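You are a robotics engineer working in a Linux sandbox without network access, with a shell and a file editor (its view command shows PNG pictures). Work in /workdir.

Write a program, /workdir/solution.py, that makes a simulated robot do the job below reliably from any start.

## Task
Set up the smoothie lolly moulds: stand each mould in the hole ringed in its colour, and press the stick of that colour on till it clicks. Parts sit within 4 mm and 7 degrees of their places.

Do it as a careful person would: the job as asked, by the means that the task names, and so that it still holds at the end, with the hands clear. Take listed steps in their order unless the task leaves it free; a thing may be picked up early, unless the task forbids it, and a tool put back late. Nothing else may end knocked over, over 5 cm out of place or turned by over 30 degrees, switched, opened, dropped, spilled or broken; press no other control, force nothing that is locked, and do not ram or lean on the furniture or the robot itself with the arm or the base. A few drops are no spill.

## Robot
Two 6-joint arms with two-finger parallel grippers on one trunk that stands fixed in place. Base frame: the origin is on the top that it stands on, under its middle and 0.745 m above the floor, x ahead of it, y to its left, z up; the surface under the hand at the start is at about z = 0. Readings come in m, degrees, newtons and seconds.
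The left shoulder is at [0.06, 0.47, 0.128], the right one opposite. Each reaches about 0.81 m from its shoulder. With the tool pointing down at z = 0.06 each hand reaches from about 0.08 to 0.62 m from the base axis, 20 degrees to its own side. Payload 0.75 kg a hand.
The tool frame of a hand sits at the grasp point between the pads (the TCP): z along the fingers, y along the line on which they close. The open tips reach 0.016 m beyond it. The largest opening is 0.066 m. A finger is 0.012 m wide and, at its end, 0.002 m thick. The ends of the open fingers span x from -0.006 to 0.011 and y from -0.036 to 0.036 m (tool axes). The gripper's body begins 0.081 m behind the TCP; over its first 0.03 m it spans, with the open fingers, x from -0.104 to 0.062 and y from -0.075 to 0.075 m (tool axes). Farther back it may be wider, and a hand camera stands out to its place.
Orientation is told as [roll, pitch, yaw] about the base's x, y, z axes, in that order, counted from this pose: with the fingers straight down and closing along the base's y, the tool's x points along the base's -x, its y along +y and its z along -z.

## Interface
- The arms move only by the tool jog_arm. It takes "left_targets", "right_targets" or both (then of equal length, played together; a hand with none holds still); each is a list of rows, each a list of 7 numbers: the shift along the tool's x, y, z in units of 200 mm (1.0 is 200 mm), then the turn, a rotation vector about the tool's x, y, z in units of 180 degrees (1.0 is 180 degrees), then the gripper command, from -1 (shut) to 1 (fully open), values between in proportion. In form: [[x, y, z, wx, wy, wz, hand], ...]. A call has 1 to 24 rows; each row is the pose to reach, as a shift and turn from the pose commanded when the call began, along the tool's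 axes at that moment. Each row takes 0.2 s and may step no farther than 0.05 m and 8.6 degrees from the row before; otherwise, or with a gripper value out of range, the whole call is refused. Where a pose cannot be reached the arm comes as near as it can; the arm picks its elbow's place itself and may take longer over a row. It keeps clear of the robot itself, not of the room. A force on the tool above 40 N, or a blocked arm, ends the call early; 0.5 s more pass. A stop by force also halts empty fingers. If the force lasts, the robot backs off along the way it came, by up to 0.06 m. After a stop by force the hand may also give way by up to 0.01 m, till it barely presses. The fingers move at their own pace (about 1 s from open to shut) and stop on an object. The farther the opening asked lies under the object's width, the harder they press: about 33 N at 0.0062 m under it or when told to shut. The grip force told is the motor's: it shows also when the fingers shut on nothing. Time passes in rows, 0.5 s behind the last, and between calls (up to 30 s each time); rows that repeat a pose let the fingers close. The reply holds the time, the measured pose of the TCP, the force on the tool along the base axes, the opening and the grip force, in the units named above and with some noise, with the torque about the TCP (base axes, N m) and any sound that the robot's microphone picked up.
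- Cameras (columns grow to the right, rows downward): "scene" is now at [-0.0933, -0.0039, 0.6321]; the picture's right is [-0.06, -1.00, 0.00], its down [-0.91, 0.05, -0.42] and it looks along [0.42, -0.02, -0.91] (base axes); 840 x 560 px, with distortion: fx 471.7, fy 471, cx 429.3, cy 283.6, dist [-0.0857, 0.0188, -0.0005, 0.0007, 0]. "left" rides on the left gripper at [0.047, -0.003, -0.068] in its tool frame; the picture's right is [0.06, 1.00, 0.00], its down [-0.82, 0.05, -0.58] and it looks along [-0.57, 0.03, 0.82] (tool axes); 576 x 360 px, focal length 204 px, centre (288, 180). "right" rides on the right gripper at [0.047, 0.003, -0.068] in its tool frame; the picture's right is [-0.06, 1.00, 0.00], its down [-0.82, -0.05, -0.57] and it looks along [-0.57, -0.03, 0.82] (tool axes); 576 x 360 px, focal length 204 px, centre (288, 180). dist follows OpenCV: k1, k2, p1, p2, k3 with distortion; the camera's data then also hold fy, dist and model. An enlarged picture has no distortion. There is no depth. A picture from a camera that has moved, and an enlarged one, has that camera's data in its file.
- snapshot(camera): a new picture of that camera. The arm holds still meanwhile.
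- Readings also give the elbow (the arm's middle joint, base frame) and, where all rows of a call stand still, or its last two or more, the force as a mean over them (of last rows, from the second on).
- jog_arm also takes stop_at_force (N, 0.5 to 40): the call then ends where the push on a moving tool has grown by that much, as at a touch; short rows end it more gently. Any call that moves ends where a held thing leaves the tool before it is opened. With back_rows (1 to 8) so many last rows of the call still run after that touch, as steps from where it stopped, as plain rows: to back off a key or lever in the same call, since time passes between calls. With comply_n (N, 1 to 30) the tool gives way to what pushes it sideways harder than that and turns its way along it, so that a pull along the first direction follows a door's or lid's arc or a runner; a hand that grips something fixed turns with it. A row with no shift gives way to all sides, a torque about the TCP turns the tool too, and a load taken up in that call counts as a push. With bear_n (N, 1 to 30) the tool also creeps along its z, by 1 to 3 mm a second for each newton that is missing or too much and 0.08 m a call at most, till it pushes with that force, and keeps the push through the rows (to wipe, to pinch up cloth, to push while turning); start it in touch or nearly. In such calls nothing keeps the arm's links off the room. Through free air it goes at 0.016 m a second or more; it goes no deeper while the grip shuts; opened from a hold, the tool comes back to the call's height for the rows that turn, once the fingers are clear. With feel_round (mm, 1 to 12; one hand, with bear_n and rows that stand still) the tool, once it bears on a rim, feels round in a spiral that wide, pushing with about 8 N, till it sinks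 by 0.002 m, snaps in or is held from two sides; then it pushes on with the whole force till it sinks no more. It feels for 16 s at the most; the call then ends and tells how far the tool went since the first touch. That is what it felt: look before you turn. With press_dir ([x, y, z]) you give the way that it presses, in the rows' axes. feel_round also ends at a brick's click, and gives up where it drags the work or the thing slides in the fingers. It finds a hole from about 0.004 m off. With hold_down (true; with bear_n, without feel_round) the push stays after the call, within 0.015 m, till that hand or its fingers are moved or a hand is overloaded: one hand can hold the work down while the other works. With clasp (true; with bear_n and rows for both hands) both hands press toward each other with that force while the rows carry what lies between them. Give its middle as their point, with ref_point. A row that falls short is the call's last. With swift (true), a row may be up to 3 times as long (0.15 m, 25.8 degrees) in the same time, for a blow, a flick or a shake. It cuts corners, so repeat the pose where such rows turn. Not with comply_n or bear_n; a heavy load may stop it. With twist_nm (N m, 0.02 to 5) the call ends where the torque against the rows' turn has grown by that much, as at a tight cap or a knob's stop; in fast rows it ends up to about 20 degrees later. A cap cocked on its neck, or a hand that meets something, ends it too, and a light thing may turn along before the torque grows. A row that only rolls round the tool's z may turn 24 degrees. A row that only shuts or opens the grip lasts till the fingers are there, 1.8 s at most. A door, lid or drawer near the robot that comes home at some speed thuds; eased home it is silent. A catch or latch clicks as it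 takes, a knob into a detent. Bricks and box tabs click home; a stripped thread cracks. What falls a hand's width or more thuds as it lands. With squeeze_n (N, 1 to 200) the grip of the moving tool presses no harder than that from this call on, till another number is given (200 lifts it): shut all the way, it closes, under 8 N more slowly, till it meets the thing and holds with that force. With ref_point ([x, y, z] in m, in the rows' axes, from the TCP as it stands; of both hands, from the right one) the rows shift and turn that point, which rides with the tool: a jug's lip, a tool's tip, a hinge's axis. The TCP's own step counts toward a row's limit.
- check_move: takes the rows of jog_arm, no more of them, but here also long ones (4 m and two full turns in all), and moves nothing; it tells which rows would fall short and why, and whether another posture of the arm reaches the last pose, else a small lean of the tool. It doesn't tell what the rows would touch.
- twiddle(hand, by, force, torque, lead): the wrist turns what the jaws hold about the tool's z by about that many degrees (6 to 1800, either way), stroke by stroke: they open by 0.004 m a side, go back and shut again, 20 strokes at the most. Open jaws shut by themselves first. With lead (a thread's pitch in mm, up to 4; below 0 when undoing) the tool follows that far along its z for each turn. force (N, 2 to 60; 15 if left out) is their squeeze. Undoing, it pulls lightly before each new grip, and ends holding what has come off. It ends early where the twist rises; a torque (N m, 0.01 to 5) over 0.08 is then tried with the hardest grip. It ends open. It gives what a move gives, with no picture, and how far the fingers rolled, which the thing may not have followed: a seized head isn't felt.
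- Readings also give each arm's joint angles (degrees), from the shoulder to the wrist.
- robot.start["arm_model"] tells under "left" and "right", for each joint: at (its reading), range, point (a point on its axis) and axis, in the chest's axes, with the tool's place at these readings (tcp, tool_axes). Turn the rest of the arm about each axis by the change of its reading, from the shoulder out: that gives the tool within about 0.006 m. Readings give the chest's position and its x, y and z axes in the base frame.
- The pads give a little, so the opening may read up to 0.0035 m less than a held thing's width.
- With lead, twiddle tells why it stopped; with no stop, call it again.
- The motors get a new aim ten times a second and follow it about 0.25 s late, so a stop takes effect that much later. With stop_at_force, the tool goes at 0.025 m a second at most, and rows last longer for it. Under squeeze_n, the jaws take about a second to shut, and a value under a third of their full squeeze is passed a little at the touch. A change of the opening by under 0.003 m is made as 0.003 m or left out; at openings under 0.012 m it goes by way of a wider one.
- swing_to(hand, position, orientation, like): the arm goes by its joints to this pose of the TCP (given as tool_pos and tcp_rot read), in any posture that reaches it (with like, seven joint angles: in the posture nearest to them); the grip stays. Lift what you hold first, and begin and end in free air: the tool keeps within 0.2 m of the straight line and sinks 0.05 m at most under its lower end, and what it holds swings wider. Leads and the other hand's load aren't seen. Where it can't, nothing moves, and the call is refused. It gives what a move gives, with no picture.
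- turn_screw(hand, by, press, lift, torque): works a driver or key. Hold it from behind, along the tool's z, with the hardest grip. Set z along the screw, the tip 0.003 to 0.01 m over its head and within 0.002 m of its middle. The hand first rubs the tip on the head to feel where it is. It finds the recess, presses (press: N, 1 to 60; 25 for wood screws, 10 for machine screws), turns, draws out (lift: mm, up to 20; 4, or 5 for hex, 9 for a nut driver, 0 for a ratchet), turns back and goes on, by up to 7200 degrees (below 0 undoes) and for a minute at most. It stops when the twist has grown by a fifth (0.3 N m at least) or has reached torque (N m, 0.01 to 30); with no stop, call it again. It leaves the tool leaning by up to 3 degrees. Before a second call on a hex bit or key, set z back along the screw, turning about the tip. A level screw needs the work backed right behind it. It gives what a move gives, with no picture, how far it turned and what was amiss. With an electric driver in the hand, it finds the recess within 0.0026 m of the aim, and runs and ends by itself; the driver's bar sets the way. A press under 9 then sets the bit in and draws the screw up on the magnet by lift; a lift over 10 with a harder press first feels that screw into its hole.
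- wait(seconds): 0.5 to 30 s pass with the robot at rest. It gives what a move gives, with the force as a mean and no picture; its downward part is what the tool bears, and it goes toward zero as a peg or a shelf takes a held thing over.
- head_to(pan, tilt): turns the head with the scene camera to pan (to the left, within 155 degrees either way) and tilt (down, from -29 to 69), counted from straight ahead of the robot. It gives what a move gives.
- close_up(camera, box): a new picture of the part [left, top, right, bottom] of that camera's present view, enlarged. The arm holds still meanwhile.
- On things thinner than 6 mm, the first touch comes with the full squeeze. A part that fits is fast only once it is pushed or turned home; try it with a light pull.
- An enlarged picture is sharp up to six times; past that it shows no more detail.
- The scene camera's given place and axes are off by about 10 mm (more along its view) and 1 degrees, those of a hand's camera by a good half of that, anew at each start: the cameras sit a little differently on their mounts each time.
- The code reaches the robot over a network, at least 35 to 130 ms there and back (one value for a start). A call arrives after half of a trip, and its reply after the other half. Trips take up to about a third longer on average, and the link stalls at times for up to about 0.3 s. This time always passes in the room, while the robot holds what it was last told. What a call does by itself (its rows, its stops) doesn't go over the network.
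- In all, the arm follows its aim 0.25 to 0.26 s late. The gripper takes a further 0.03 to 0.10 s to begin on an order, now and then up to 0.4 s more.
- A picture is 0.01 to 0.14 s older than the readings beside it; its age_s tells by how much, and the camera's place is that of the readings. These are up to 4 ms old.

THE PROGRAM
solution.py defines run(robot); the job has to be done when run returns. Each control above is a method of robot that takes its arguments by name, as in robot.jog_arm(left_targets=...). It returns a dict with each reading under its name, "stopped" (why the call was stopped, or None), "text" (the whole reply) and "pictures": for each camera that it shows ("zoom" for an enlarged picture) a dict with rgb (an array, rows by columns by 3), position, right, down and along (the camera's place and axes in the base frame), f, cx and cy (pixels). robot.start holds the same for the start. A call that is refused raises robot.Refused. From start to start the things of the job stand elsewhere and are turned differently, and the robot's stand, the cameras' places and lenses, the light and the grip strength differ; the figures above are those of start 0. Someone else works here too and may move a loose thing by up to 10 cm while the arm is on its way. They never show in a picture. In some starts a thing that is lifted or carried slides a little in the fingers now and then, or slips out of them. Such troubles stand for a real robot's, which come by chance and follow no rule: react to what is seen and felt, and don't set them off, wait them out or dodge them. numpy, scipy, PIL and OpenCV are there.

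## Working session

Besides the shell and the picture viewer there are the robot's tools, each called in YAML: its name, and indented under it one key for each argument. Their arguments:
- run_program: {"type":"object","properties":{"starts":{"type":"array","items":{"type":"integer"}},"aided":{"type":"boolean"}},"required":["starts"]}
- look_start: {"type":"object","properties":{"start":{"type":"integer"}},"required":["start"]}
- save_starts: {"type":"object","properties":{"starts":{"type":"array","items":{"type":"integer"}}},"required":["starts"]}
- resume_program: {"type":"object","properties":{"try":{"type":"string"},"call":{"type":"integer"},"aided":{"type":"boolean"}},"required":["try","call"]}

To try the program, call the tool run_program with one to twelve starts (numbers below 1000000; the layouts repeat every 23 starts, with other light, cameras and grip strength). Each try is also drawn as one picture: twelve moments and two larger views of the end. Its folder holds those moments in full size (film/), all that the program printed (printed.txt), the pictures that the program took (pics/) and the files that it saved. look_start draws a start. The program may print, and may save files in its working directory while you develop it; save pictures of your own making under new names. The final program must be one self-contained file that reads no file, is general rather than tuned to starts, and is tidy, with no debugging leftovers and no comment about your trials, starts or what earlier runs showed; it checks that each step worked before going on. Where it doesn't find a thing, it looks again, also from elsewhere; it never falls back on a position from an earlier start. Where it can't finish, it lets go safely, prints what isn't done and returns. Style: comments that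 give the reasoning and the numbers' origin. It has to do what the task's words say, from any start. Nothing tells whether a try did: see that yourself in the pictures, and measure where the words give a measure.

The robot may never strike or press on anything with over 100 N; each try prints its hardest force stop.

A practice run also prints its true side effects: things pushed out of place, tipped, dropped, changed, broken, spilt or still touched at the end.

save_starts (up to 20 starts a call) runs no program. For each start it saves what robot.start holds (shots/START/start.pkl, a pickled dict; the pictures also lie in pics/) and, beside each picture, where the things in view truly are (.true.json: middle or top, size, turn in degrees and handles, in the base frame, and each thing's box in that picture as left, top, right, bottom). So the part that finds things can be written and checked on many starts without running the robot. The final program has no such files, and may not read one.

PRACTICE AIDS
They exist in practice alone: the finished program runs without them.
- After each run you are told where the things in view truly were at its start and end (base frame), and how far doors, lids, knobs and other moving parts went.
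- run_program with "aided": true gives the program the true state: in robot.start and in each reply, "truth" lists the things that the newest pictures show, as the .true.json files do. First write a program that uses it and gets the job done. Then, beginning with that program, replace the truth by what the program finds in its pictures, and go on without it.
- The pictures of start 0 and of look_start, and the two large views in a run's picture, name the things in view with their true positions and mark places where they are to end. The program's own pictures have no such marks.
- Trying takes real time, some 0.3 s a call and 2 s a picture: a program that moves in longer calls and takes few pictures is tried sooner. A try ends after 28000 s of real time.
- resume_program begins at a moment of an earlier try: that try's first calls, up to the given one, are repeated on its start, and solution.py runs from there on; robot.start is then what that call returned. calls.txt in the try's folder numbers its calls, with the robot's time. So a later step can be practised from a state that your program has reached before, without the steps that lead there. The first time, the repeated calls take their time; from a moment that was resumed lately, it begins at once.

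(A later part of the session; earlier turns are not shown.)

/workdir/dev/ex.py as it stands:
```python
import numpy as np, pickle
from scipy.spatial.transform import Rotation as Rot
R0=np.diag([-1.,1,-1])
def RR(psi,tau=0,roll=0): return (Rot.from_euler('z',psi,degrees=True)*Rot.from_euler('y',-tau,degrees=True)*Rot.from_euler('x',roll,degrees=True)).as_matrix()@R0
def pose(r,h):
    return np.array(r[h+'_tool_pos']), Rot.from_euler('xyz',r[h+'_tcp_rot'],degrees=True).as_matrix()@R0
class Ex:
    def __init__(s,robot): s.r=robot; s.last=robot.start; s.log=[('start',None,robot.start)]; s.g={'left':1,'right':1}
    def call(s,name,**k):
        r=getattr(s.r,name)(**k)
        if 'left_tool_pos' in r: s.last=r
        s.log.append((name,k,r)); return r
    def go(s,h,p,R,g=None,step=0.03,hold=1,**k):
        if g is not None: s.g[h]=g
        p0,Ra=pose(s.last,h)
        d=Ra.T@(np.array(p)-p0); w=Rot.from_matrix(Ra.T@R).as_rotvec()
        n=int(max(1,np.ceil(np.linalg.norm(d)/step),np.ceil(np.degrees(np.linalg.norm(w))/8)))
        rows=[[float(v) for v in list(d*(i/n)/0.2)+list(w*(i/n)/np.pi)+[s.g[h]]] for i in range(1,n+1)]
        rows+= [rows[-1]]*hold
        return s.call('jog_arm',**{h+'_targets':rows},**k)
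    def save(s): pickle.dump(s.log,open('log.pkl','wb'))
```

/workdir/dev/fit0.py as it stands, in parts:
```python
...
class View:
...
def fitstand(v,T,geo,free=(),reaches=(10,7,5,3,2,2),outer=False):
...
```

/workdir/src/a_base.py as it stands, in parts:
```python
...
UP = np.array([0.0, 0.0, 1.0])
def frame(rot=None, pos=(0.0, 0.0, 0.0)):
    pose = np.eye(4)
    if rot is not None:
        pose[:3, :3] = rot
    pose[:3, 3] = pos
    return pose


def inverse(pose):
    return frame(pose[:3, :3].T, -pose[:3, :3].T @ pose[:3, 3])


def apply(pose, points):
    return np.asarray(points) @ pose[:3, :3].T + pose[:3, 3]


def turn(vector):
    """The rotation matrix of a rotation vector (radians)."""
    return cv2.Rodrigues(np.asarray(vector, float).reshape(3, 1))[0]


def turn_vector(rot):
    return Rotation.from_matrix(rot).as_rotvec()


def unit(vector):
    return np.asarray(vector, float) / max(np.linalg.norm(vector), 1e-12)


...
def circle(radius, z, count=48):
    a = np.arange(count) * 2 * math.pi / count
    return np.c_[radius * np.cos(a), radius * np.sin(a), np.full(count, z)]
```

```bash
cd /workdir; cat > dev/c4.py <<'E'
from fit0 import *
import pickle,sys
from ex import pose
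def process(run):
    L=pickle.load(open(run+'/log.pkl','rb'))
    st=[t for t in L[0][2]['truth'] if t['name']=='lolly stand'][0]
    S=frame(None,st['centre'][:2]+[0.062]); out=[]; last=None
    for name,k,r in L:
        if 'left_tool_pos' in r: last=r
        if name=='snapshot':
            h=k['camera']; v=View(r['pictures'][h])
            T,geo,n,rms=fitstand(v,inverse(v.T)@S,[0.0255,0.0183,0.068,0.068],outer=True,reaches=(12,10,7,5,3,2,2))
            Tc=S@inverse(T); p,R=pose(last,h); tool=frame(R,p)
            out.append(dict(h=h,true=Tc,read=v.T,tool=tool,q=last[h+'_joint angles'],n=n,rms=rms,F=last[h+'_wrist_force']))
    pickle.dump((L[0][2]['arm_model'],out),open(run+'/poses.pkl','wb'))
    return out
if __name__=='__main__':
  for run in sys.argv[1:]:
    out=process(run)
    if len(sys.argv)==2:
      for i,o in enumerate(out):
        if i%43<26 and i%2: continue
        E=o['true']@inverse(o['read'])
        print(o['h'][0],o['n'],round(o['rms'],2),np.round(o['q']).astype(int)[[0,1,3,4,5,6]],np.round((apply(E,o['tool'][:3,3])-o['tool'][:3,3])*1000,1),np.round(np.degrees(turn_vector(E[:3,:3])),1))
E
python3 dev/c4.py runs/004_start0
```

```text
l 288 0.28 [ 76  21  59  -5 102  14] [ 2.2 -0.5 -6.3] [-0.2 -1.3  0.6]
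l 204 0.25 [ 69  30  60   4  93 -25] [ 0.9 -3.5 -6.8] [ 0.4 -1.1  0.4]
l 243 0.33 [76 11 81 -7 77 13] [ 2.8 -3.  -5.9] [-0.2 -1.4  0.5]
l 256 0.2 [ 66 -19 124   2  42   2] [ 4.3 -5.7 -3.6] [ 0.2 -0.5  0.1]
l 284 0.24 [64 16 67  5 97  9] [ 2.1 -2.3 -6.1] [ 0.6 -1.1  0.5]
l 277 0.23 [ 72  15  67  -1  98 -35] [ 1.1 -3.7 -6.3] [ 0.2 -0.8  0.5]
l 279 0.27 [73 22 62  1 94 65] [ 1.4  1.8 -6.6] [ 0.3 -1.3  0.5]
l 273 0.22 [71 16 72 -1 93 25] [ 3.3 -0.5 -6.4] [ 0.3 -1.   0.7]
l 241 0.25 [67 23 69 -1 89 17] [ 3.2 -0.5 -6.5] [ 0.2 -1.1  0.4]
l 265 0.26 [69 22 65 -2 96 31] [ 3.   0.2 -6.4] [ 0.3 -1.3  0.4]
l 266 0.2 [ 48   7 102  36  64 -84] [-1.6 -7.4 -5.4] [ 0.5  0.2 -0.3]
l 252 0.27 [ 68  27  49   2 102  43] [ 1.   1.4 -6.9] [ 0.1 -1.5  0.6]
l 254 0.2 [ 69  20  72  -3  86 -26] [ 2.4 -3.6 -6.2] [ 0.1 -0.8  0.4]
l 248 0.24 [69 21 72  0 87  4] [ 2.8 -1.7 -6.6] [ 0.1 -1.1  0.4]
l 247 0.3 [69 21 72  0 87  4] [ 2.6 -1.8 -6.7] [ 0.1 -1.2  0.4]
l 248 0.25 [69 21 72  0 86  4] [ 3.  -1.7 -6.5] [ 0.1 -1.   0.4]
l 246 0.24 [69 21 72  0 86  4] [ 2.9 -1.7 -6.6] [ 0.1 -1.1  0.4]
l 246 0.26 [69 21 72  0 87  4] [ 2.5 -1.7 -6.8] [ 0.1 -1.1  0.4]
l 248 0.24 [69 21 72  0 87  4] [ 2.7 -1.8 -6.7] [ 0.1 -1.1  0.4]
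l 247 0.23 [69 21 72  0 87  4] [ 2.8 -1.9 -6.7] [ 0.1 -1.   0.4]
l 249 0.27 [69 21 72  0 87  4] [ 2.6 -1.8 -6.7] [ 0.1 -1.2  0.4]
l 249 0.24 [69 21 71  0 87  4] [ 2.7 -1.8 -6.7] [ 0.1 -1.1  0.4]
l 248 0.26 [69 21 72  0 87  4] [ 2.7 -1.8 -6.6] [ 0.1 -1.1  0.4]
l 248 0.24 [69 21 72  0 87  4] [ 2.7 -1.4 -7. ] [ 0.1 -1.2  0.4]
l 248 0.23 [69 21 73  0 87  4] [ 2.7 -1.7 -6.8] [ 0.1 -1.1  0.4]
l 247 0.24 [69 21 73  0 87  4] [ 2.9 -1.7 -6.7] [ 0.1 -1.   0.3]
l 248 0.25 [69 21 72  0 87  4] [ 2.6 -2.  -6.9] [ 0.2 -1.2  0.4]
l 248 0.26 [69 21 72  0 87  4] [ 2.8 -1.6 -6.7] [ 0.1 -1.1  0.4]
l 236 0.24 [69 21 72  0 88  4] [ 3.1 -1.6 -6.7] [ 0.1 -0.9  0.4]
l 220 0.21 [69 21 72  0 87  4] [ 3.1 -1.8 -6.6] [ 0.1 -0.9  0.4]
r 270 0.23 [77 26 55  0 97 59] [-4.9 13.5  5.1] [4.1 2.8 1.7]
r 202 0.19 [ 74  26  61  -1  91 -41] [-18.6  11.6   5.1] [4.3 2.6 1.3]
r 281 0.24 [ 72  29  50   0 100  52] [-4.9 13.5  5.1] [4.2 2.3 1.7]
r 227 0.24 [68 32 52 -2 99 61] [-2.5 12.3  2.6] [4.5 2.3 1.5]
r 228 0.21 [74 37 46  0 98 12] [-11.6  15.5   5.4] [4.3 2.6 1.4]
r 206 0.2 [ 72  33  49  -1  97 -39] [-17.3  11.6   5.4] [4.3 2.5 1.5]
r 242 0.2 [ 70  26  58  -3  91 -48] [-17.2  10.8   4.5] [4.4 2.3 1.5]
r 265 0.2 [77 20 69 -9 82 44] [-6.8 14.7  6.6] [3.7 2.6 1.5]
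r 264 0.22 [77 24 67 -2 82 45] [-6.8 15.1  7.2] [3.9 2.6 1.2]
r 273 0.21 [ 45  -8 116  43  54 -83] [-5.   9.8 15.4] [ 3.9 -1.1 -2. ]
r 264 0.24 [77 25 67 -5 86 65] [-4.4 13.9  5.3] [3.9 2.9 1.2]
r 240 0.22 [ 66  33  48   3 101 -17] [-12.7  14.7   5.3] [4.6 2.2 1.5]
r 270 0.21 [ 72  30  46   1 103  13] [-10.9  15.3   5.5] [4.2 2.4 1.7]
r 248 0.2 [70 29 59  0 92  5] [-11.   16.6   5. ] [4.3 2.3 1.2]
r 244 0.21 [70 29 59  0 91  5] [-11.2  16.7   5.2] [4.3 2.2 1.2]
r 246 0.2 [70 29 60  0 91  5] [-10.9  16.7   5.4] [4.3 2.4 1.2]
r 245 0.24 [70 29 60  0 91  5] [-11.2  16.5   5.1] [4.3 2.3 1.1]
r 248 0.22 [70 29 60  0 91  5] [-10.9  16.7   5.1] [4.3 2.3 1.1]
r 249 0.2 [70 29 59  0 92  5] [-11.4  16.5   4.9] [4.3 2.3 1.1]
r 246 0.19 [70 29 59  0 92  5] [-10.8  16.5   5. ] [4.2 2.4 1.1]
r 241 0.19 [70 29 58  0 92  5] [-10.8  16.3   5. ] [4.3 2.2 1.2]
r 240 0.22 [70 29 59  0 92  5] [-10.6  16.5   5.2] [4.2 2.3 1.2]
r 240 0.22 [70 29 59  0 92  5] [-10.4  16.3   5.1] [4.3 2.3 1.2]
r 240 0.23 [70 29 58  0 92  5] [-11.1  16.6   5.4] [4.2 2.4 1.3]
r 238 0.2 [70 29 58  0 92  5] [-11.3  16.5   5.4] [4.3 2.3 1.3]
r 241 0.23 [70 29 58  0 92  5] [-10.8  16.5   5.5] [4.3 2.4 1.3]
r 242 0.2 [70 29 58  0 92  5] [-10.9  16.5   5.4] [4.2 2.3 1.3]
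r 248 0.2 [71 29 59  0 92  6] [-11.3  16.5   5.2] [4.3 2.3 1.2]
r 227 0.21 [71 29 59  0 92  6] [-11.3  16.8   4.6] [4.2 2.4 1.2]
r 205 0.23 [71 29 58  0 93  6] [-11.7  16.8   5. ] [4.1 2.2 1.3]
```

```bash
cd /workdir; cat > src/c_kin.py <<'E'


# --------------------------------------------------------------------------
# The arm's geometry, from robot.start["arm_model"].
# --------------------------------------------------------------------------

class Chain:
    """Forward and inverse kinematics of one arm, in degrees."""

    def __init__(self, model, chest):
        self.used = [i for i, axis in enumerate(model["axis"]) if np.linalg.norm(axis) > 0.5]
        self.at = np.array(model["at"])[self.used]
        self.limits = np.array(model["range"])[self.used]
        self.points = apply(chest, np.array(model["point"])[self.used])
        self.axes = np.array([chest[:3, :3] @ unit(model["axis"][i]) for i in self.used])
        u, _, v = np.linalg.svd(np.array(model["tool_axes"]).T)
        self.tool = chest @ frame(u @ v, model["tcp"])
        self.shoulder = self.points[1]

    def forward(self, joints):
        """The tool's pose and each joint's point and axis."""
        pose = np.eye(4)
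        points, axes = np.empty((6, 3)), np.empty((6, 3))
        for i, change in enumerate(np.radians(joints - self.at)):
            points[i] = pose[:3, :3] @ self.points[i] + pose[:3, 3]
            axes[i] = pose[:3, :3] @ self.axes[i]
            rot = turn(self.axes[i] * change)
            pose = pose @ frame(rot, self.points[i] - rot @ self.points[i])
        return pose @ self.tool, points, axes

    def pose(self, joints):
        return self.forward(joints)[0]

    def solve(self, target, seed):
        """Joints near the seed that give the pose, or None (damped Newton steps)."""
        joints = np.array(seed, float)
        for _ in range(30):
            pose, points, axes = self.forward(joints)
            miss = np.r_[target[:3, 3] - pose[:3, 3],
                         0.2 * cv2.Rodrigues(target[:3, :3] @ pose[:3, :3].T)[0].ravel()]
            if np.linalg.norm(miss) < 2e-5:
                return joints
            jac = np.r_[np.cross(axes, pose[:3, 3] - points).T, 0.2 * axes.T]
            step = np.degrees(np.linalg.solve(jac.T @ jac + 2e-5 * np.eye(6), jac.T @ miss))
            joints += step * min(1.0, 25.0 / np.abs(step).max())
        return None
E
cat > dev/c5.py <<'E'
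from fit0 import *
exec(open('/workdir/src/c_kin.py').read())
import pickle,sys
from ex import pose
np.set_printoptions(suppress=True,linewidth=160,precision=2)
for run in sys.argv[1:]:
  am,out=pickle.load(open(run+'/poses.pkl','rb'))
  L=pickle.load(open(run+'/log.pkl','rb'))
  for h in ('left','right'):
    ch=Chain(am[h],frame(None,L[0][2]['chest position']))
    O=[o for o in out if o['h']==h and o['n']>150]
    Q=[ch.solve(o['tool'],np.array(o['q'])[ch.used]) for o in O]
    print(h,'ik-read',np.abs(np.array(Q)-np.array([o['q'] for o in O])[:,ch.used]).max(0))
    M=inverse(O[0]['tool'])@O[0]['read']
    def grav(q):
        T,p,a=ch.forward(q); com=[(p[1]+p[2])/2,(p[2]+p[4])/2,apply(T,[-0.02,0,-0.12])]; m=[0.8,0.8,1.0]; first=[1,2,5]
        return np.array([sum(mm*9.8*np.cross(c-p[j],-UP)@a[j] for c,mm,f in zip(com,m,first) if f>=j) for j in range(6)])
    G=np.array([grav(q) for q in Q])
    for mode in (0,1,2):
        def f(x):
            r=[]
            for o,q,g in zip(O,Q,G):
                dq=x[:6]+(np.r_[0,x[12:16],0]*g if mode>=1 else 0)
                T=ch.pose(q+dq)@frame(turn(np.radians(x[6:9])),x[9:12]*1e-3)@M
                if mode==2: T=frame(turn(np.radians(x[16:19])),x[19:22]*1e-3)@T
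                E=o['true']@inverse(T); p=o['tool'][:3,3]
                r.append(np.r_[(apply(E,p)-p)*1000,np.degrees(turn_vector(E[:3,:3]))*2])
            return np.r_[np.ravel(r),x*0.05]
        r=least_squares(f,np.zeros(22)); R=r.fun[:-22].reshape(-1,6)
        print(mode,'dq',r.x[:6],'cam',r.x[6:12],'sag',r.x[12:16],r.x[16:] if mode==2 else '','\n    rms',np.sqrt((R**2).mean(0))/[1,1,1,2,2,2],np.abs(R).max())
    p,R=pose(L[0][2],h); cmd=frame(R,p); E=[];prev=np.array(L[0][2][h+'_joint angles'])[ch.used]
    for name,k,r in L:
        if name=='jog_arm' and h+'_targets' in k:
            w=np.array(k[h+'_targets'][-1]); cmd=cmd@frame(turn(w[3:6]*np.pi),w[:3]*0.2)
            p,R=pose(r,h); q=ch.solve(frame(R,p),np.array(r[h+'_joint angles'])[ch.used]); qc=ch.solve(cmd,q)
            if qc is not None: E.append(np.r_[qc-q,q-prev])
            prev=q
    if len(sys.argv)==2 and h=='left': print(np.array(E)[[0,1,2,3,4,5,6,7,8,9,10]+list(range(26,42))])
E
python3 dev/c5.py runs/004_start0
```

```text
left ik-read [0.08 0.12 0.18 0.1  0.14 0.1 ]
0 dq [ 0.57  0.31 -0.54 -0.96  0.45  0.49] cam [-0.01 -0.47 -0.48 -2.06  2.74  6.94] sag [0. 0. 0. 0.]  
    rms [0.43 0.35 0.31 0.14 0.14 0.06] 1.2074914183388963
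1 dq [ 0.58  0.17 -1.93 -0.97  0.56  0.49] cam [-0.01 -0.51 -0.49 -2.22  2.73  7.12] sag [ 0.02  0.32  0.25 -0.25]  
    rms [0.42 0.35 0.26 0.15 0.15 0.07] 1.2342457144022267
2 dq [ 0.47  1.06 -2.04 -0.8   0.48  0.44] cam [ 0.11 -0.4  -0.44 -2.27  2.68  6.59] sag [-0.03  0.27 -0.06 -0.33] [-0.1  -0.35 -0.01  0.13  1.49  0.82] 
    rms [0.35 0.32 0.26 0.12 0.14 0.06] 1.154912887394638
[[  0.24  -0.23  -0.19  -0.31   0.39   0.22 -39.47 -32.29  33.83   0.33  -2.36 -39.2 ]
 [ -0.22   0.09   0.06   0.27  -0.22  -0.47  64.88  42.15 -48.41  -5.13   7.88   2.76]
 [ -0.06   0.1    0.79   0.53  -0.4   -0.22 -11.77   1.16   9.24   9.12 -13.75   0.91]
 [ -0.1    0.38  -0.44   0.2    0.23  -0.32   4.56   7.37  -8.98  -0.67   5.14 -40.38]
 [ -0.08  -1.21   0.46   0.25   0.28  -0.13  -7.17 -11.79   8.34  -3.6    2.33  -2.99]
 [ -0.25  -0.98  -0.08   0.06   0.08  -0.09  14.46  -6.51  13.02  -7.16 -17.99  40.87]
 [ -0.24   0.26  -0.32   0.46   0.24  -0.29  -0.28   4.49  -6.68   2.69  10.59 -29.38]
 [ -0.23  -0.34   0.17   0.74  -0.26  -0.17 -10.74 -35.03  49.81   6.19 -45.71  18.43]
 [ -0.25   0.65  -0.69   0.52   0.11   0.11  -0.39  31.04 -53.     1.48  51.93  40.63]
 [ -0.33   0.28  -0.02   0.46  -0.11  -0.72  -0.8    3.78  -3.92   1.74   2.72 -33.39]
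 [ -0.21   0.58  -0.67   0.15   0.13  -0.05   9.26   7.09  -0.9  -13.14 -11.03  30.59]
 [ -0.18  -1.22   0.47   0.45   0.12   0.14   1.78  -3.77   2.87  -1.34   2.14   2.58]
 [ -0.1    0.4   -0.34   0.4   -0.27   0.41  -1.88   2.96  -1.85   4.5   -0.35  27.1 ]
 [ -0.03   0.48  -0.33   0.32  -0.05  -0.12   0.     1.58  -0.98   0.    -0.5    0.8 ]
 [ -0.06   0.43   0.08   0.34  -0.22  -0.14   0.03   0.07  -0.07  -0.02  -0.2    0.03]
 [ -0.05   0.39   0.37   0.36  -0.17  -0.14  -0.01   0.07   0.05  -0.02  -0.42  -0.  ]
 [ -0.04   0.36   0.     0.36   0.13  -0.14  -0.01   0.01   0.02   0.01   0.07  -0.01]
 [ -0.07   0.31  -0.2    0.33   0.09  -0.16   0.03   0.03  -0.15   0.02   0.41   0.03]
 [ -0.08   0.26  -0.49   0.32   0.23  -0.17   0.01   0.02  -0.06   0.02   0.23   0.01]
 [ -0.26   0.35  -0.37   0.33   0.11  -0.34  -0.06   0.07  -0.37  -0.01   0.2   -0.05]
 [ -0.31   0.38  -0.29   0.33   0.11  -0.5   -0.17   0.13  -0.32  -0.01   0.09  -0.07]
 [ -0.09   0.2   -0.02   0.33   0.01  -0.27   0.     0.02  -0.03  -0.     0.01   0.  ]
 [ -0.11   0.01   0.22   0.33  -0.03  -0.2    0.26   0.04   0.    -0.    -0.04   0.16]
 [ -0.18  -0.4    0.16   0.29  -0.06  -0.26  -0.03   0.     0.68   0.04  -0.19  -0.03]
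 [ -0.3   -0.82   0.4    0.37  -0.19  -0.39   0.03   0.02   0.36  -0.08  -0.08   0.04]
 [ -0.21  -0.42  -0.21   0.37   0.02  -0.3    0.     0.     0.     0.     0.     0.  ]
 [ -0.11   0.03  -0.7    0.29   0.27  -0.2   -0.01  -0.05  -0.14   0.08  -0.02  -0.01]]
right ik-read [0.07 0.13 0.21 0.12 0.19 0.11]
0 dq [-0.22 -1.68  1.    3.79 -2.37 -0.7 ] cam [ 0.08 -0.13 -0.7  -7.63  5.49  5.33] sag [0. 0. 0. 0.]  
    rms [0.47 0.69 0.91 0.15 0.16 0.07] 3.734543609665658
1 dq [-0.2  -2.74  3.15  3.7  -2.3  -0.67] cam [-0.   -0.27 -0.68 -8.38  5.63  5.75] sag [ 0.12 -0.48  1.2   0.18]  
    rms [0.48 0.58 0.34 0.19 0.09 0.08] 1.862799169382874
2 dq [ 0.66 -0.39 -0.52  3.2  -2.11 -0.99] cam [ 0.09 -0.07 -0.99 -8.58  5.44  2.75] sag [-0.02 -0.08  0.25  0.05] [-0.2   0.73 -1.45  0.09 -3.45 -0.53] 
    rms [0.25 0.23 0.2  0.1  0.09 0.06] 0.6186238184275692
```

```bash
cd /workdir; cat > dev/c6.py <<'E'
from fit0 import *
exec(open('/workdir/src/c_kin.py').read())
import pickle,sys
from ex import pose
np.set_printoptions(suppress=True,linewidth=160,precision=2)
for run in sys.argv[1:]:
  L=pickle.load(open(run+'/log.pkl','rb'))
  for h in ('left','right'):
    ch=Chain(L[0][2]['arm_model'][h],frame(None,L[0][2]['chest position']))
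    def run_(x):
        p,R=pose(L[0][2],h); cmd=frame(R,p)@frame(turn(x[:3]*.01),x[3:6]*1e-3); E=[];prev=np.array(L[0][2][h+'_joint angles'])[ch.used]
        for name,k,r in L:
            if name=='jog_arm' and h+'_targets' in k:
                w=np.array(k[h+'_targets'][-1]); cmd=cmd@frame(turn(w[3:6]*np.pi),w[:3]*0.2)
                p,R=pose(r,h); q=ch.solve(frame(R,p),np.array(r[h+'_joint angles'])[ch.used]); qc=ch.solve(cmd,q)
                T,pt,ax=ch.forward(q); tau=-(np.cross(ax,p-pt)@r[h+'_wrist_force']+ax@r[h+'_torque'])
                if qc is not None: E.append(np.r_[qc-q,q-prev,tau])
                prev=q
        return np.array(E)
    E=run_(np.zeros(6))
    for j in range(6):
        e,dq,tau=E[:,j],E[:,6+j],E[:,12+j]
        s=slice(27,41)
        k=np.polyfit(tau[s],e[s],1); k2=np.polyfit(tau,e,1)
        print(h,j,'deg/Nm small',k,'res',np.std(np.polyval(k,tau[s])-e[s]).round(3),'all',k2,'| tau after +',np.percentile(tau[dq>1],[10,50,90]),'-',np.percentile(tau[dq<-1],[10,50,90]))
    print(np.c_[E[27:41,6:9],E[27:41,12:15],E[27:41,10],E[27:41,16]])
E
python3 dev/c6.py runs/004_start0
```

```text
left 0 deg/Nm small [ 0.29 -0.14] res 0.067 all [ 0.07 -0.15] | tau after + [-0.32  0.04  0.34] - [-0.17 -0.04  0.34]
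left 1 deg/Nm small [-0.09  0.13] res 0.373 all [-0.05 -0.24] | tau after + [-1.61 -1.   -0.34] - [-1.54 -0.1   0.42]
left 2 deg/Nm small [0.11 0.05] res 0.129 all [0.08 0.04] | tau after + [-0.17  2.9   3.94] - [-3.79 -3.25 -0.75]
left 3 deg/Nm small [0.03 0.34] res 0.026 all [0.33 0.34] | tau after + [-0.15  0.06  0.23] - [-0.17 -0.04  0.02]
left 4 deg/Nm small [-0.04 -0.06] res 0.133 all [-0.   -0.05] | tau after + [-2.94 -2.12  2.19] - [-2.13  1.86  2.93]
left 5 deg/Nm small [ 4.41 -0.25] res 0.177 all [ 2.76 -0.19] | tau after + [-0.01  0.    0.05] - [-0.06 -0.03  0.01]
[[-1.88  2.96 -1.85 -0.18 -0.53 -2.99 -0.35 -2.23]
 [ 0.    1.58 -0.98  0.1  -1.04 -3.48 -0.5  -2.29]
 [ 0.03  0.07 -0.07  0.28  0.47 -0.72 -0.2  -1.03]
 [-0.01  0.07  0.05  0.16  1.71  1.15 -0.42 -0.11]
 [-0.01  0.01  0.02  0.46 -0.08 -1.6   0.07 -1.11]
 [ 0.03  0.03 -0.15  0.12 -1.13 -3.53  0.41 -2.12]
 [ 0.01  0.02 -0.06  0.34 -0.67 -2.65  0.23 -1.64]
 [-0.06  0.07 -0.37 -0.25 -1.04 -3.36  0.2  -2.03]
 [-0.17  0.13 -0.32 -0.35 -1.09 -3.6   0.09 -2.25]
 [ 0.    0.02 -0.03 -0.22  0.07 -2.01  0.01 -1.66]
 [ 0.26  0.04  0.    0.12  1.62  2.06 -0.04  0.65]
 [-0.03  0.    0.68 -0.03  0.89  2.47 -0.19  1.38]
 [ 0.03  0.02  0.36 -0.16  0.34  3.2  -0.08  2.28]
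 [ 0.    0.    0.    0.07 -0.93 -1.13  0.   -0.4 ]]
right 0 deg/Nm small [-0.09  5.19] res 0.19 all [-6.27  5.96] | tau after + [-0.24  0.08  0.53] - [-0.24  0.06  0.35]
right 1 deg/Nm small [0.03 1.45] res 0.351 all [-0.71  1.77] | tau after + [-1.98 -1.07 -0.62] - [-0.36  0.17  0.88]
right 2 deg/Nm small [0.04 0.31] res 0.397 all [ 0.46 -2.1 ] | tau after + [0.69 2.85 4.22] - [-4.36 -3.54 -1.97]
right 3 deg/Nm small [-0.12 -3.26] res 0.033 all [12.59 -3.08] | tau after + [-0.26  0.07  0.26] - [-0.17 -0.12  0.04]
right 4 deg/Nm small [-0.05  1.13] res 0.189 all [-0.33  3.34] | tau after + [-3.13 -2.08  0.4 ] - [-2.74  1.65  3.21]
right 5 deg/Nm small [-1.3  36.59] res 0.157 all [140.91  26.72] | tau after + [-0.01  0.01  0.03] - [-0.04 -0.01  0.05]
[[ -1.25  -1.33  11.3    0.16   0.88   4.16 -10.61   3.22]
 [ -0.73  -0.09   1.43   0.12   0.7    4.16  -1.14   3.29]
 [  0.01  -0.07   0.35  -0.25   1.01   4.06  -0.38   3.  ]
 [ -0.03  -0.04   0.58  -0.38   0.78   4.19  -0.44   3.23]
 [ -0.08   0.03  -0.06   0.2   -1.23   0.68   0.02   1.49]
 [ -0.03  -0.01  -0.03  -0.07  -2.56  -1.7    0.35   0.04]
 [ -0.05   0.02  -0.5   -0.11  -2.76  -1.66   0.47   0.2 ]
 [ -0.2   -0.06  -0.11  -0.39  -2.68  -1.66  -0.03   0.13]
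 [ -0.16   0.05  -0.76  -0.37  -2.22  -2.61   0.42  -1.02]
 [  0.     0.    -0.02  -0.12  -0.4    0.7    0.02   0.81]
 [ -0.    -0.12   0.18  -0.05  -0.09   1.97  -0.17   1.79]
 [  0.14   0.02  -0.19  -0.05  -1.94  -2.87   0.07  -1.39]
 [  0.04   0.09  -0.97  -0.06  -1.78  -3.96   0.48  -2.51]
 [  0.03  -0.09   0.3   -0.02   1.52   2.97  -0.11   1.76]]
```

```bash
cd /workdir; cat > solution.py <<'E'
import sys; sys.path[:0]=['/workdir/dev','/workdir/src']
from ex import *
from a_base import *
exec(open('/workdir/src/c_kin.py').read())
def run(robot):
    e=Ex(robot); D=[]
    for h,sg in (('left',1),('right',-1)):
        e.go(h,[0.3,0.42*sg,0.25],RR(0))
    for h,sg in (('left',1),('right',-1)):
        ch=Chain(robot.start['arm_model'][h],frame(None,robot.start['chest position']))
        def meas():
            p,R=pose(e.last,h); return ch.solve(frame(R,p),np.array(e.last[h+'_joint angles'])[ch.used])
        for p,R in (([0.25,0.3*sg,0.17],RR(-sg*45)),([0.25,0.0,0.18],RR(-sg*65))):
            e.go(h,p,R); qc=meas(); rec=[np.r_[qc,qc,0,0,0]]
            for d in [0.25]*10+[-0.25]*14+[2,-0.5,-0.5,-0.5,1.5,-2,0,0,2,0]:
                qn=qc+d*np.array([0.5,1,1,1,1,1]); T=inverse(ch.pose(qc))@ch.pose(qn); qc=qn
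                row=[float(v) for v in np.r_[T[:3,3]/0.2,turn_vector(T[:3,:3])/np.pi,1]]
                r=e.call('jog_arm',**{h+'_targets':[row,row]})
                rec.append(np.r_[qc,meas(),r[h+'_wrist_force']])
            D.append(np.array(rec))
        e.go(h,[0.3,0.42*sg,0.25],RR(0))
    pickle.dump(D,open('fr.pkl','wb'))
E
cat > dev/plot.py <<'E'
import numpy as np,cv2
def panel(series,w=230,h=170,title=''):
    im=np.full((h,w,3),255,np.uint8); A=np.vstack(series); lo,hi=A.min(0),A.max(0); sp=np.maximum(hi-lo,1e-6)
    cols=[(255,0,0),(0,0,255),(0,150,0),(0,0,0),(200,0,200),(0,160,200)]
    for s,c in zip(series,cols*4):
        P=((s-lo)/sp*[w-20,-(h-40)]+[10,h-10]).astype(np.int32); cv2.polylines(im,[P],False,c,1,cv2.LINE_AA)
        for p in P: cv2.circle(im,tuple(int(x) for x in p),1,c,-1)
    cv2.putText(im,f'{title} x{lo[0]:.2f}..{hi[0]:.2f}',(2,11),0,0.38,(0,0,0));cv2.putText(im,f'y{lo[1]:.2f}..{hi[1]:.2f}',(2,24),0,0.38,(0,0,0))
    return im
E
```

```text
(no output)
```

run_program:
  starts: [5]

```text
start 5: the program ran to its end; ended at 157 s after 144 calls; force stops 0; side effects: none; picture: runs/005_start5/film.png
truly, at the start (base frame, m): red lolly mould middle [0.325, 0.217, 0.055], turned -93.0 degrees; orange lolly mould middle [0.122, 0.264, 0.055], turned -67.0 degrees; yellow lolly mould middle [0.257, 0.168, 0.055], turned -155.0 degrees; green lolly mould middle [0.359, 0.297, 0.055], turned -89.0 degrees; blue lolly mould middle [0.168, 0.2, 0.055], turned -90.0 degrees; purple lolly mould middle [0.287, 0.287, 0.055], turned 151.0 degrees; red lolly stick middle [0.246, -0.235, 0.076], turned -102.0 degrees; orange lolly stick middle [0.321, -0.235, 0.076], turned -79.0 degrees; yellow lolly stick middle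 [0.171, -0.155, 0.076], turned -86.0 degrees; green lolly stick middle [0.171, -0.235, 0.076], turned -93.0 degrees; blue lolly stick middle [0.246, -0.155, 0.076], turned -100.0 degrees; purple lolly stick middle [0.321, -0.155, 0.076], turned -77.0 degrees; lolly stand middle [0.226, 0.02, 0.037], turned -90.0 degrees; lolly leaflet middle [0.497, 0.009, 0.133], turned -91.0 degrees; grey drying board middle [0.246, 0.02, 0.039], turned -90.0 degrees
truly, at the end (base frame, m): red lolly mould middle [0.325, 0.217, 0.055], turned -93.0 degrees; orange lolly mould middle [0.122, 0.264, 0.055], turned -67.0 degrees; yellow lolly mould middle [0.257, 0.168, 0.055], turned -155.0 degrees; green lolly mould middle [0.359, 0.297, 0.055], turned -89.0 degrees; blue lolly mould middle [0.168, 0.2, 0.055], turned -90.0 degrees; purple lolly mould middle [0.287, 0.287, 0.055], turned 151.0 degrees; red lolly stick middle [0.246, -0.235, 0.076], turned -102.0 degrees; orange lolly stick middle [0.321, -0.235, 0.076], turned -79.0 degrees; yellow lolly stick middle [0.171, -0.155, 0.076], turned -86.0 degrees; green lolly stick middle [0.171, -0.235, 0.076], turned -93.0 degrees; blue lolly stick middle [0.246, -0.155, 0.076], turned -100.0 degrees; purple lolly stick middle [0.321, -0.155, 0.076], turned -77.0 degrees; green towel middle [0.311, -0.518, 0.021], its own corners [[0.351, -0.607, 0.001], [0.276, -0.605, 0.004], [0.221, -0.576, 0.003], [0.349, -0.442, 0.002]], 21% lying open
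```

```bash
cd /workdir; cat > dev/c7.py <<'E'
from plot import *
import pickle
D=pickle.load(open('runs/005_start5/fr.pkl','rb'))
rows=[np.hstack([panel([np.c_[d[:25,j]-d[0,j],d[:25,j]-d[:25,6+j]],np.c_[d[24:,j]-d[0,j],d[24:,j]-d[24:,6+j]]],title=f'j{j}',h=150) for j in range(6)]) for d in D]
cv2.imwrite('dev/t.png',np.vstack(rows))
E
python3 dev/c7.py
```

```text
(no output)
```

View /workdir/dev/t.png

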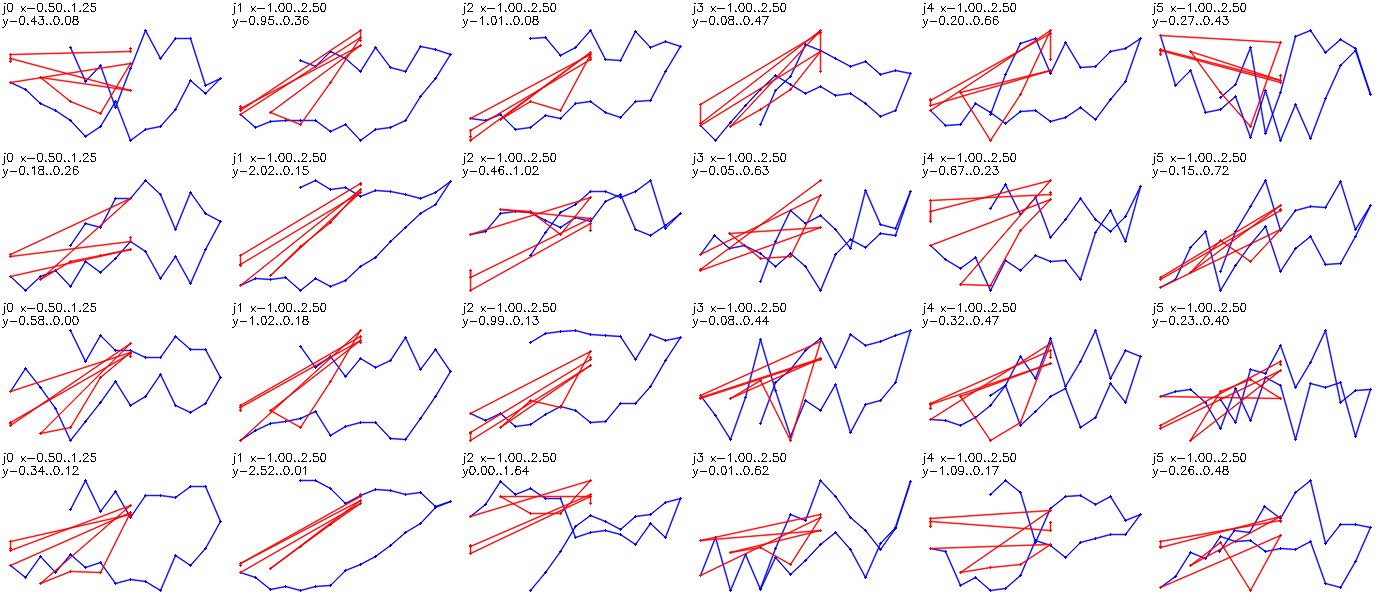

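```bash
cd /workdir; cat > dev/c8.py <<'E'
from fit0 import *
import pickle
L=pickle.load(open('runs/004_start0/log.pkl','rb'))
ims=[];last=None
for i,(n,k,r) in enumerate(L):
    if 'left_width' in r: last=r
    if n=='close_up':
        p=L[i-1][2]['pictures'][k['camera']]
        print(k['camera'],last[k['camera']+'_width'],{a:b for a,b in r['pictures']['zoom'].items() if a in('f','cx','cy')})
        g=lambda x:(255*(x[:,:,::-1]/255.)**0.6).astype(np.uint8)
        if len(ims)<3 : ims.append(np.hstack([g(p['rgb']),g(r['pictures']['zoom']['rgb'])]))
cv2.imwrite('dev/t.png',np.vstack(ims))
E
python3 dev/c8.py
```

```text
left 0.066 {'f': 408.7, 'cx': 288.0, 'cy': 200.0}
left 0.0399 {'f': 408.7, 'cx': 288.0, 'cy': 200.0}
left 0.0171 {'f': 408.7, 'cx': 288.0, 'cy': 200.0}
right 0.066 {'f': 408.7, 'cx': 288.0, 'cy': 200.0}
right 0.0399 {'f': 408.7, 'cx': 288.0, 'cy': 200.0}
right 0.0171 {'f': 408.7, 'cx': 288.0, 'cy': 200.0}
```

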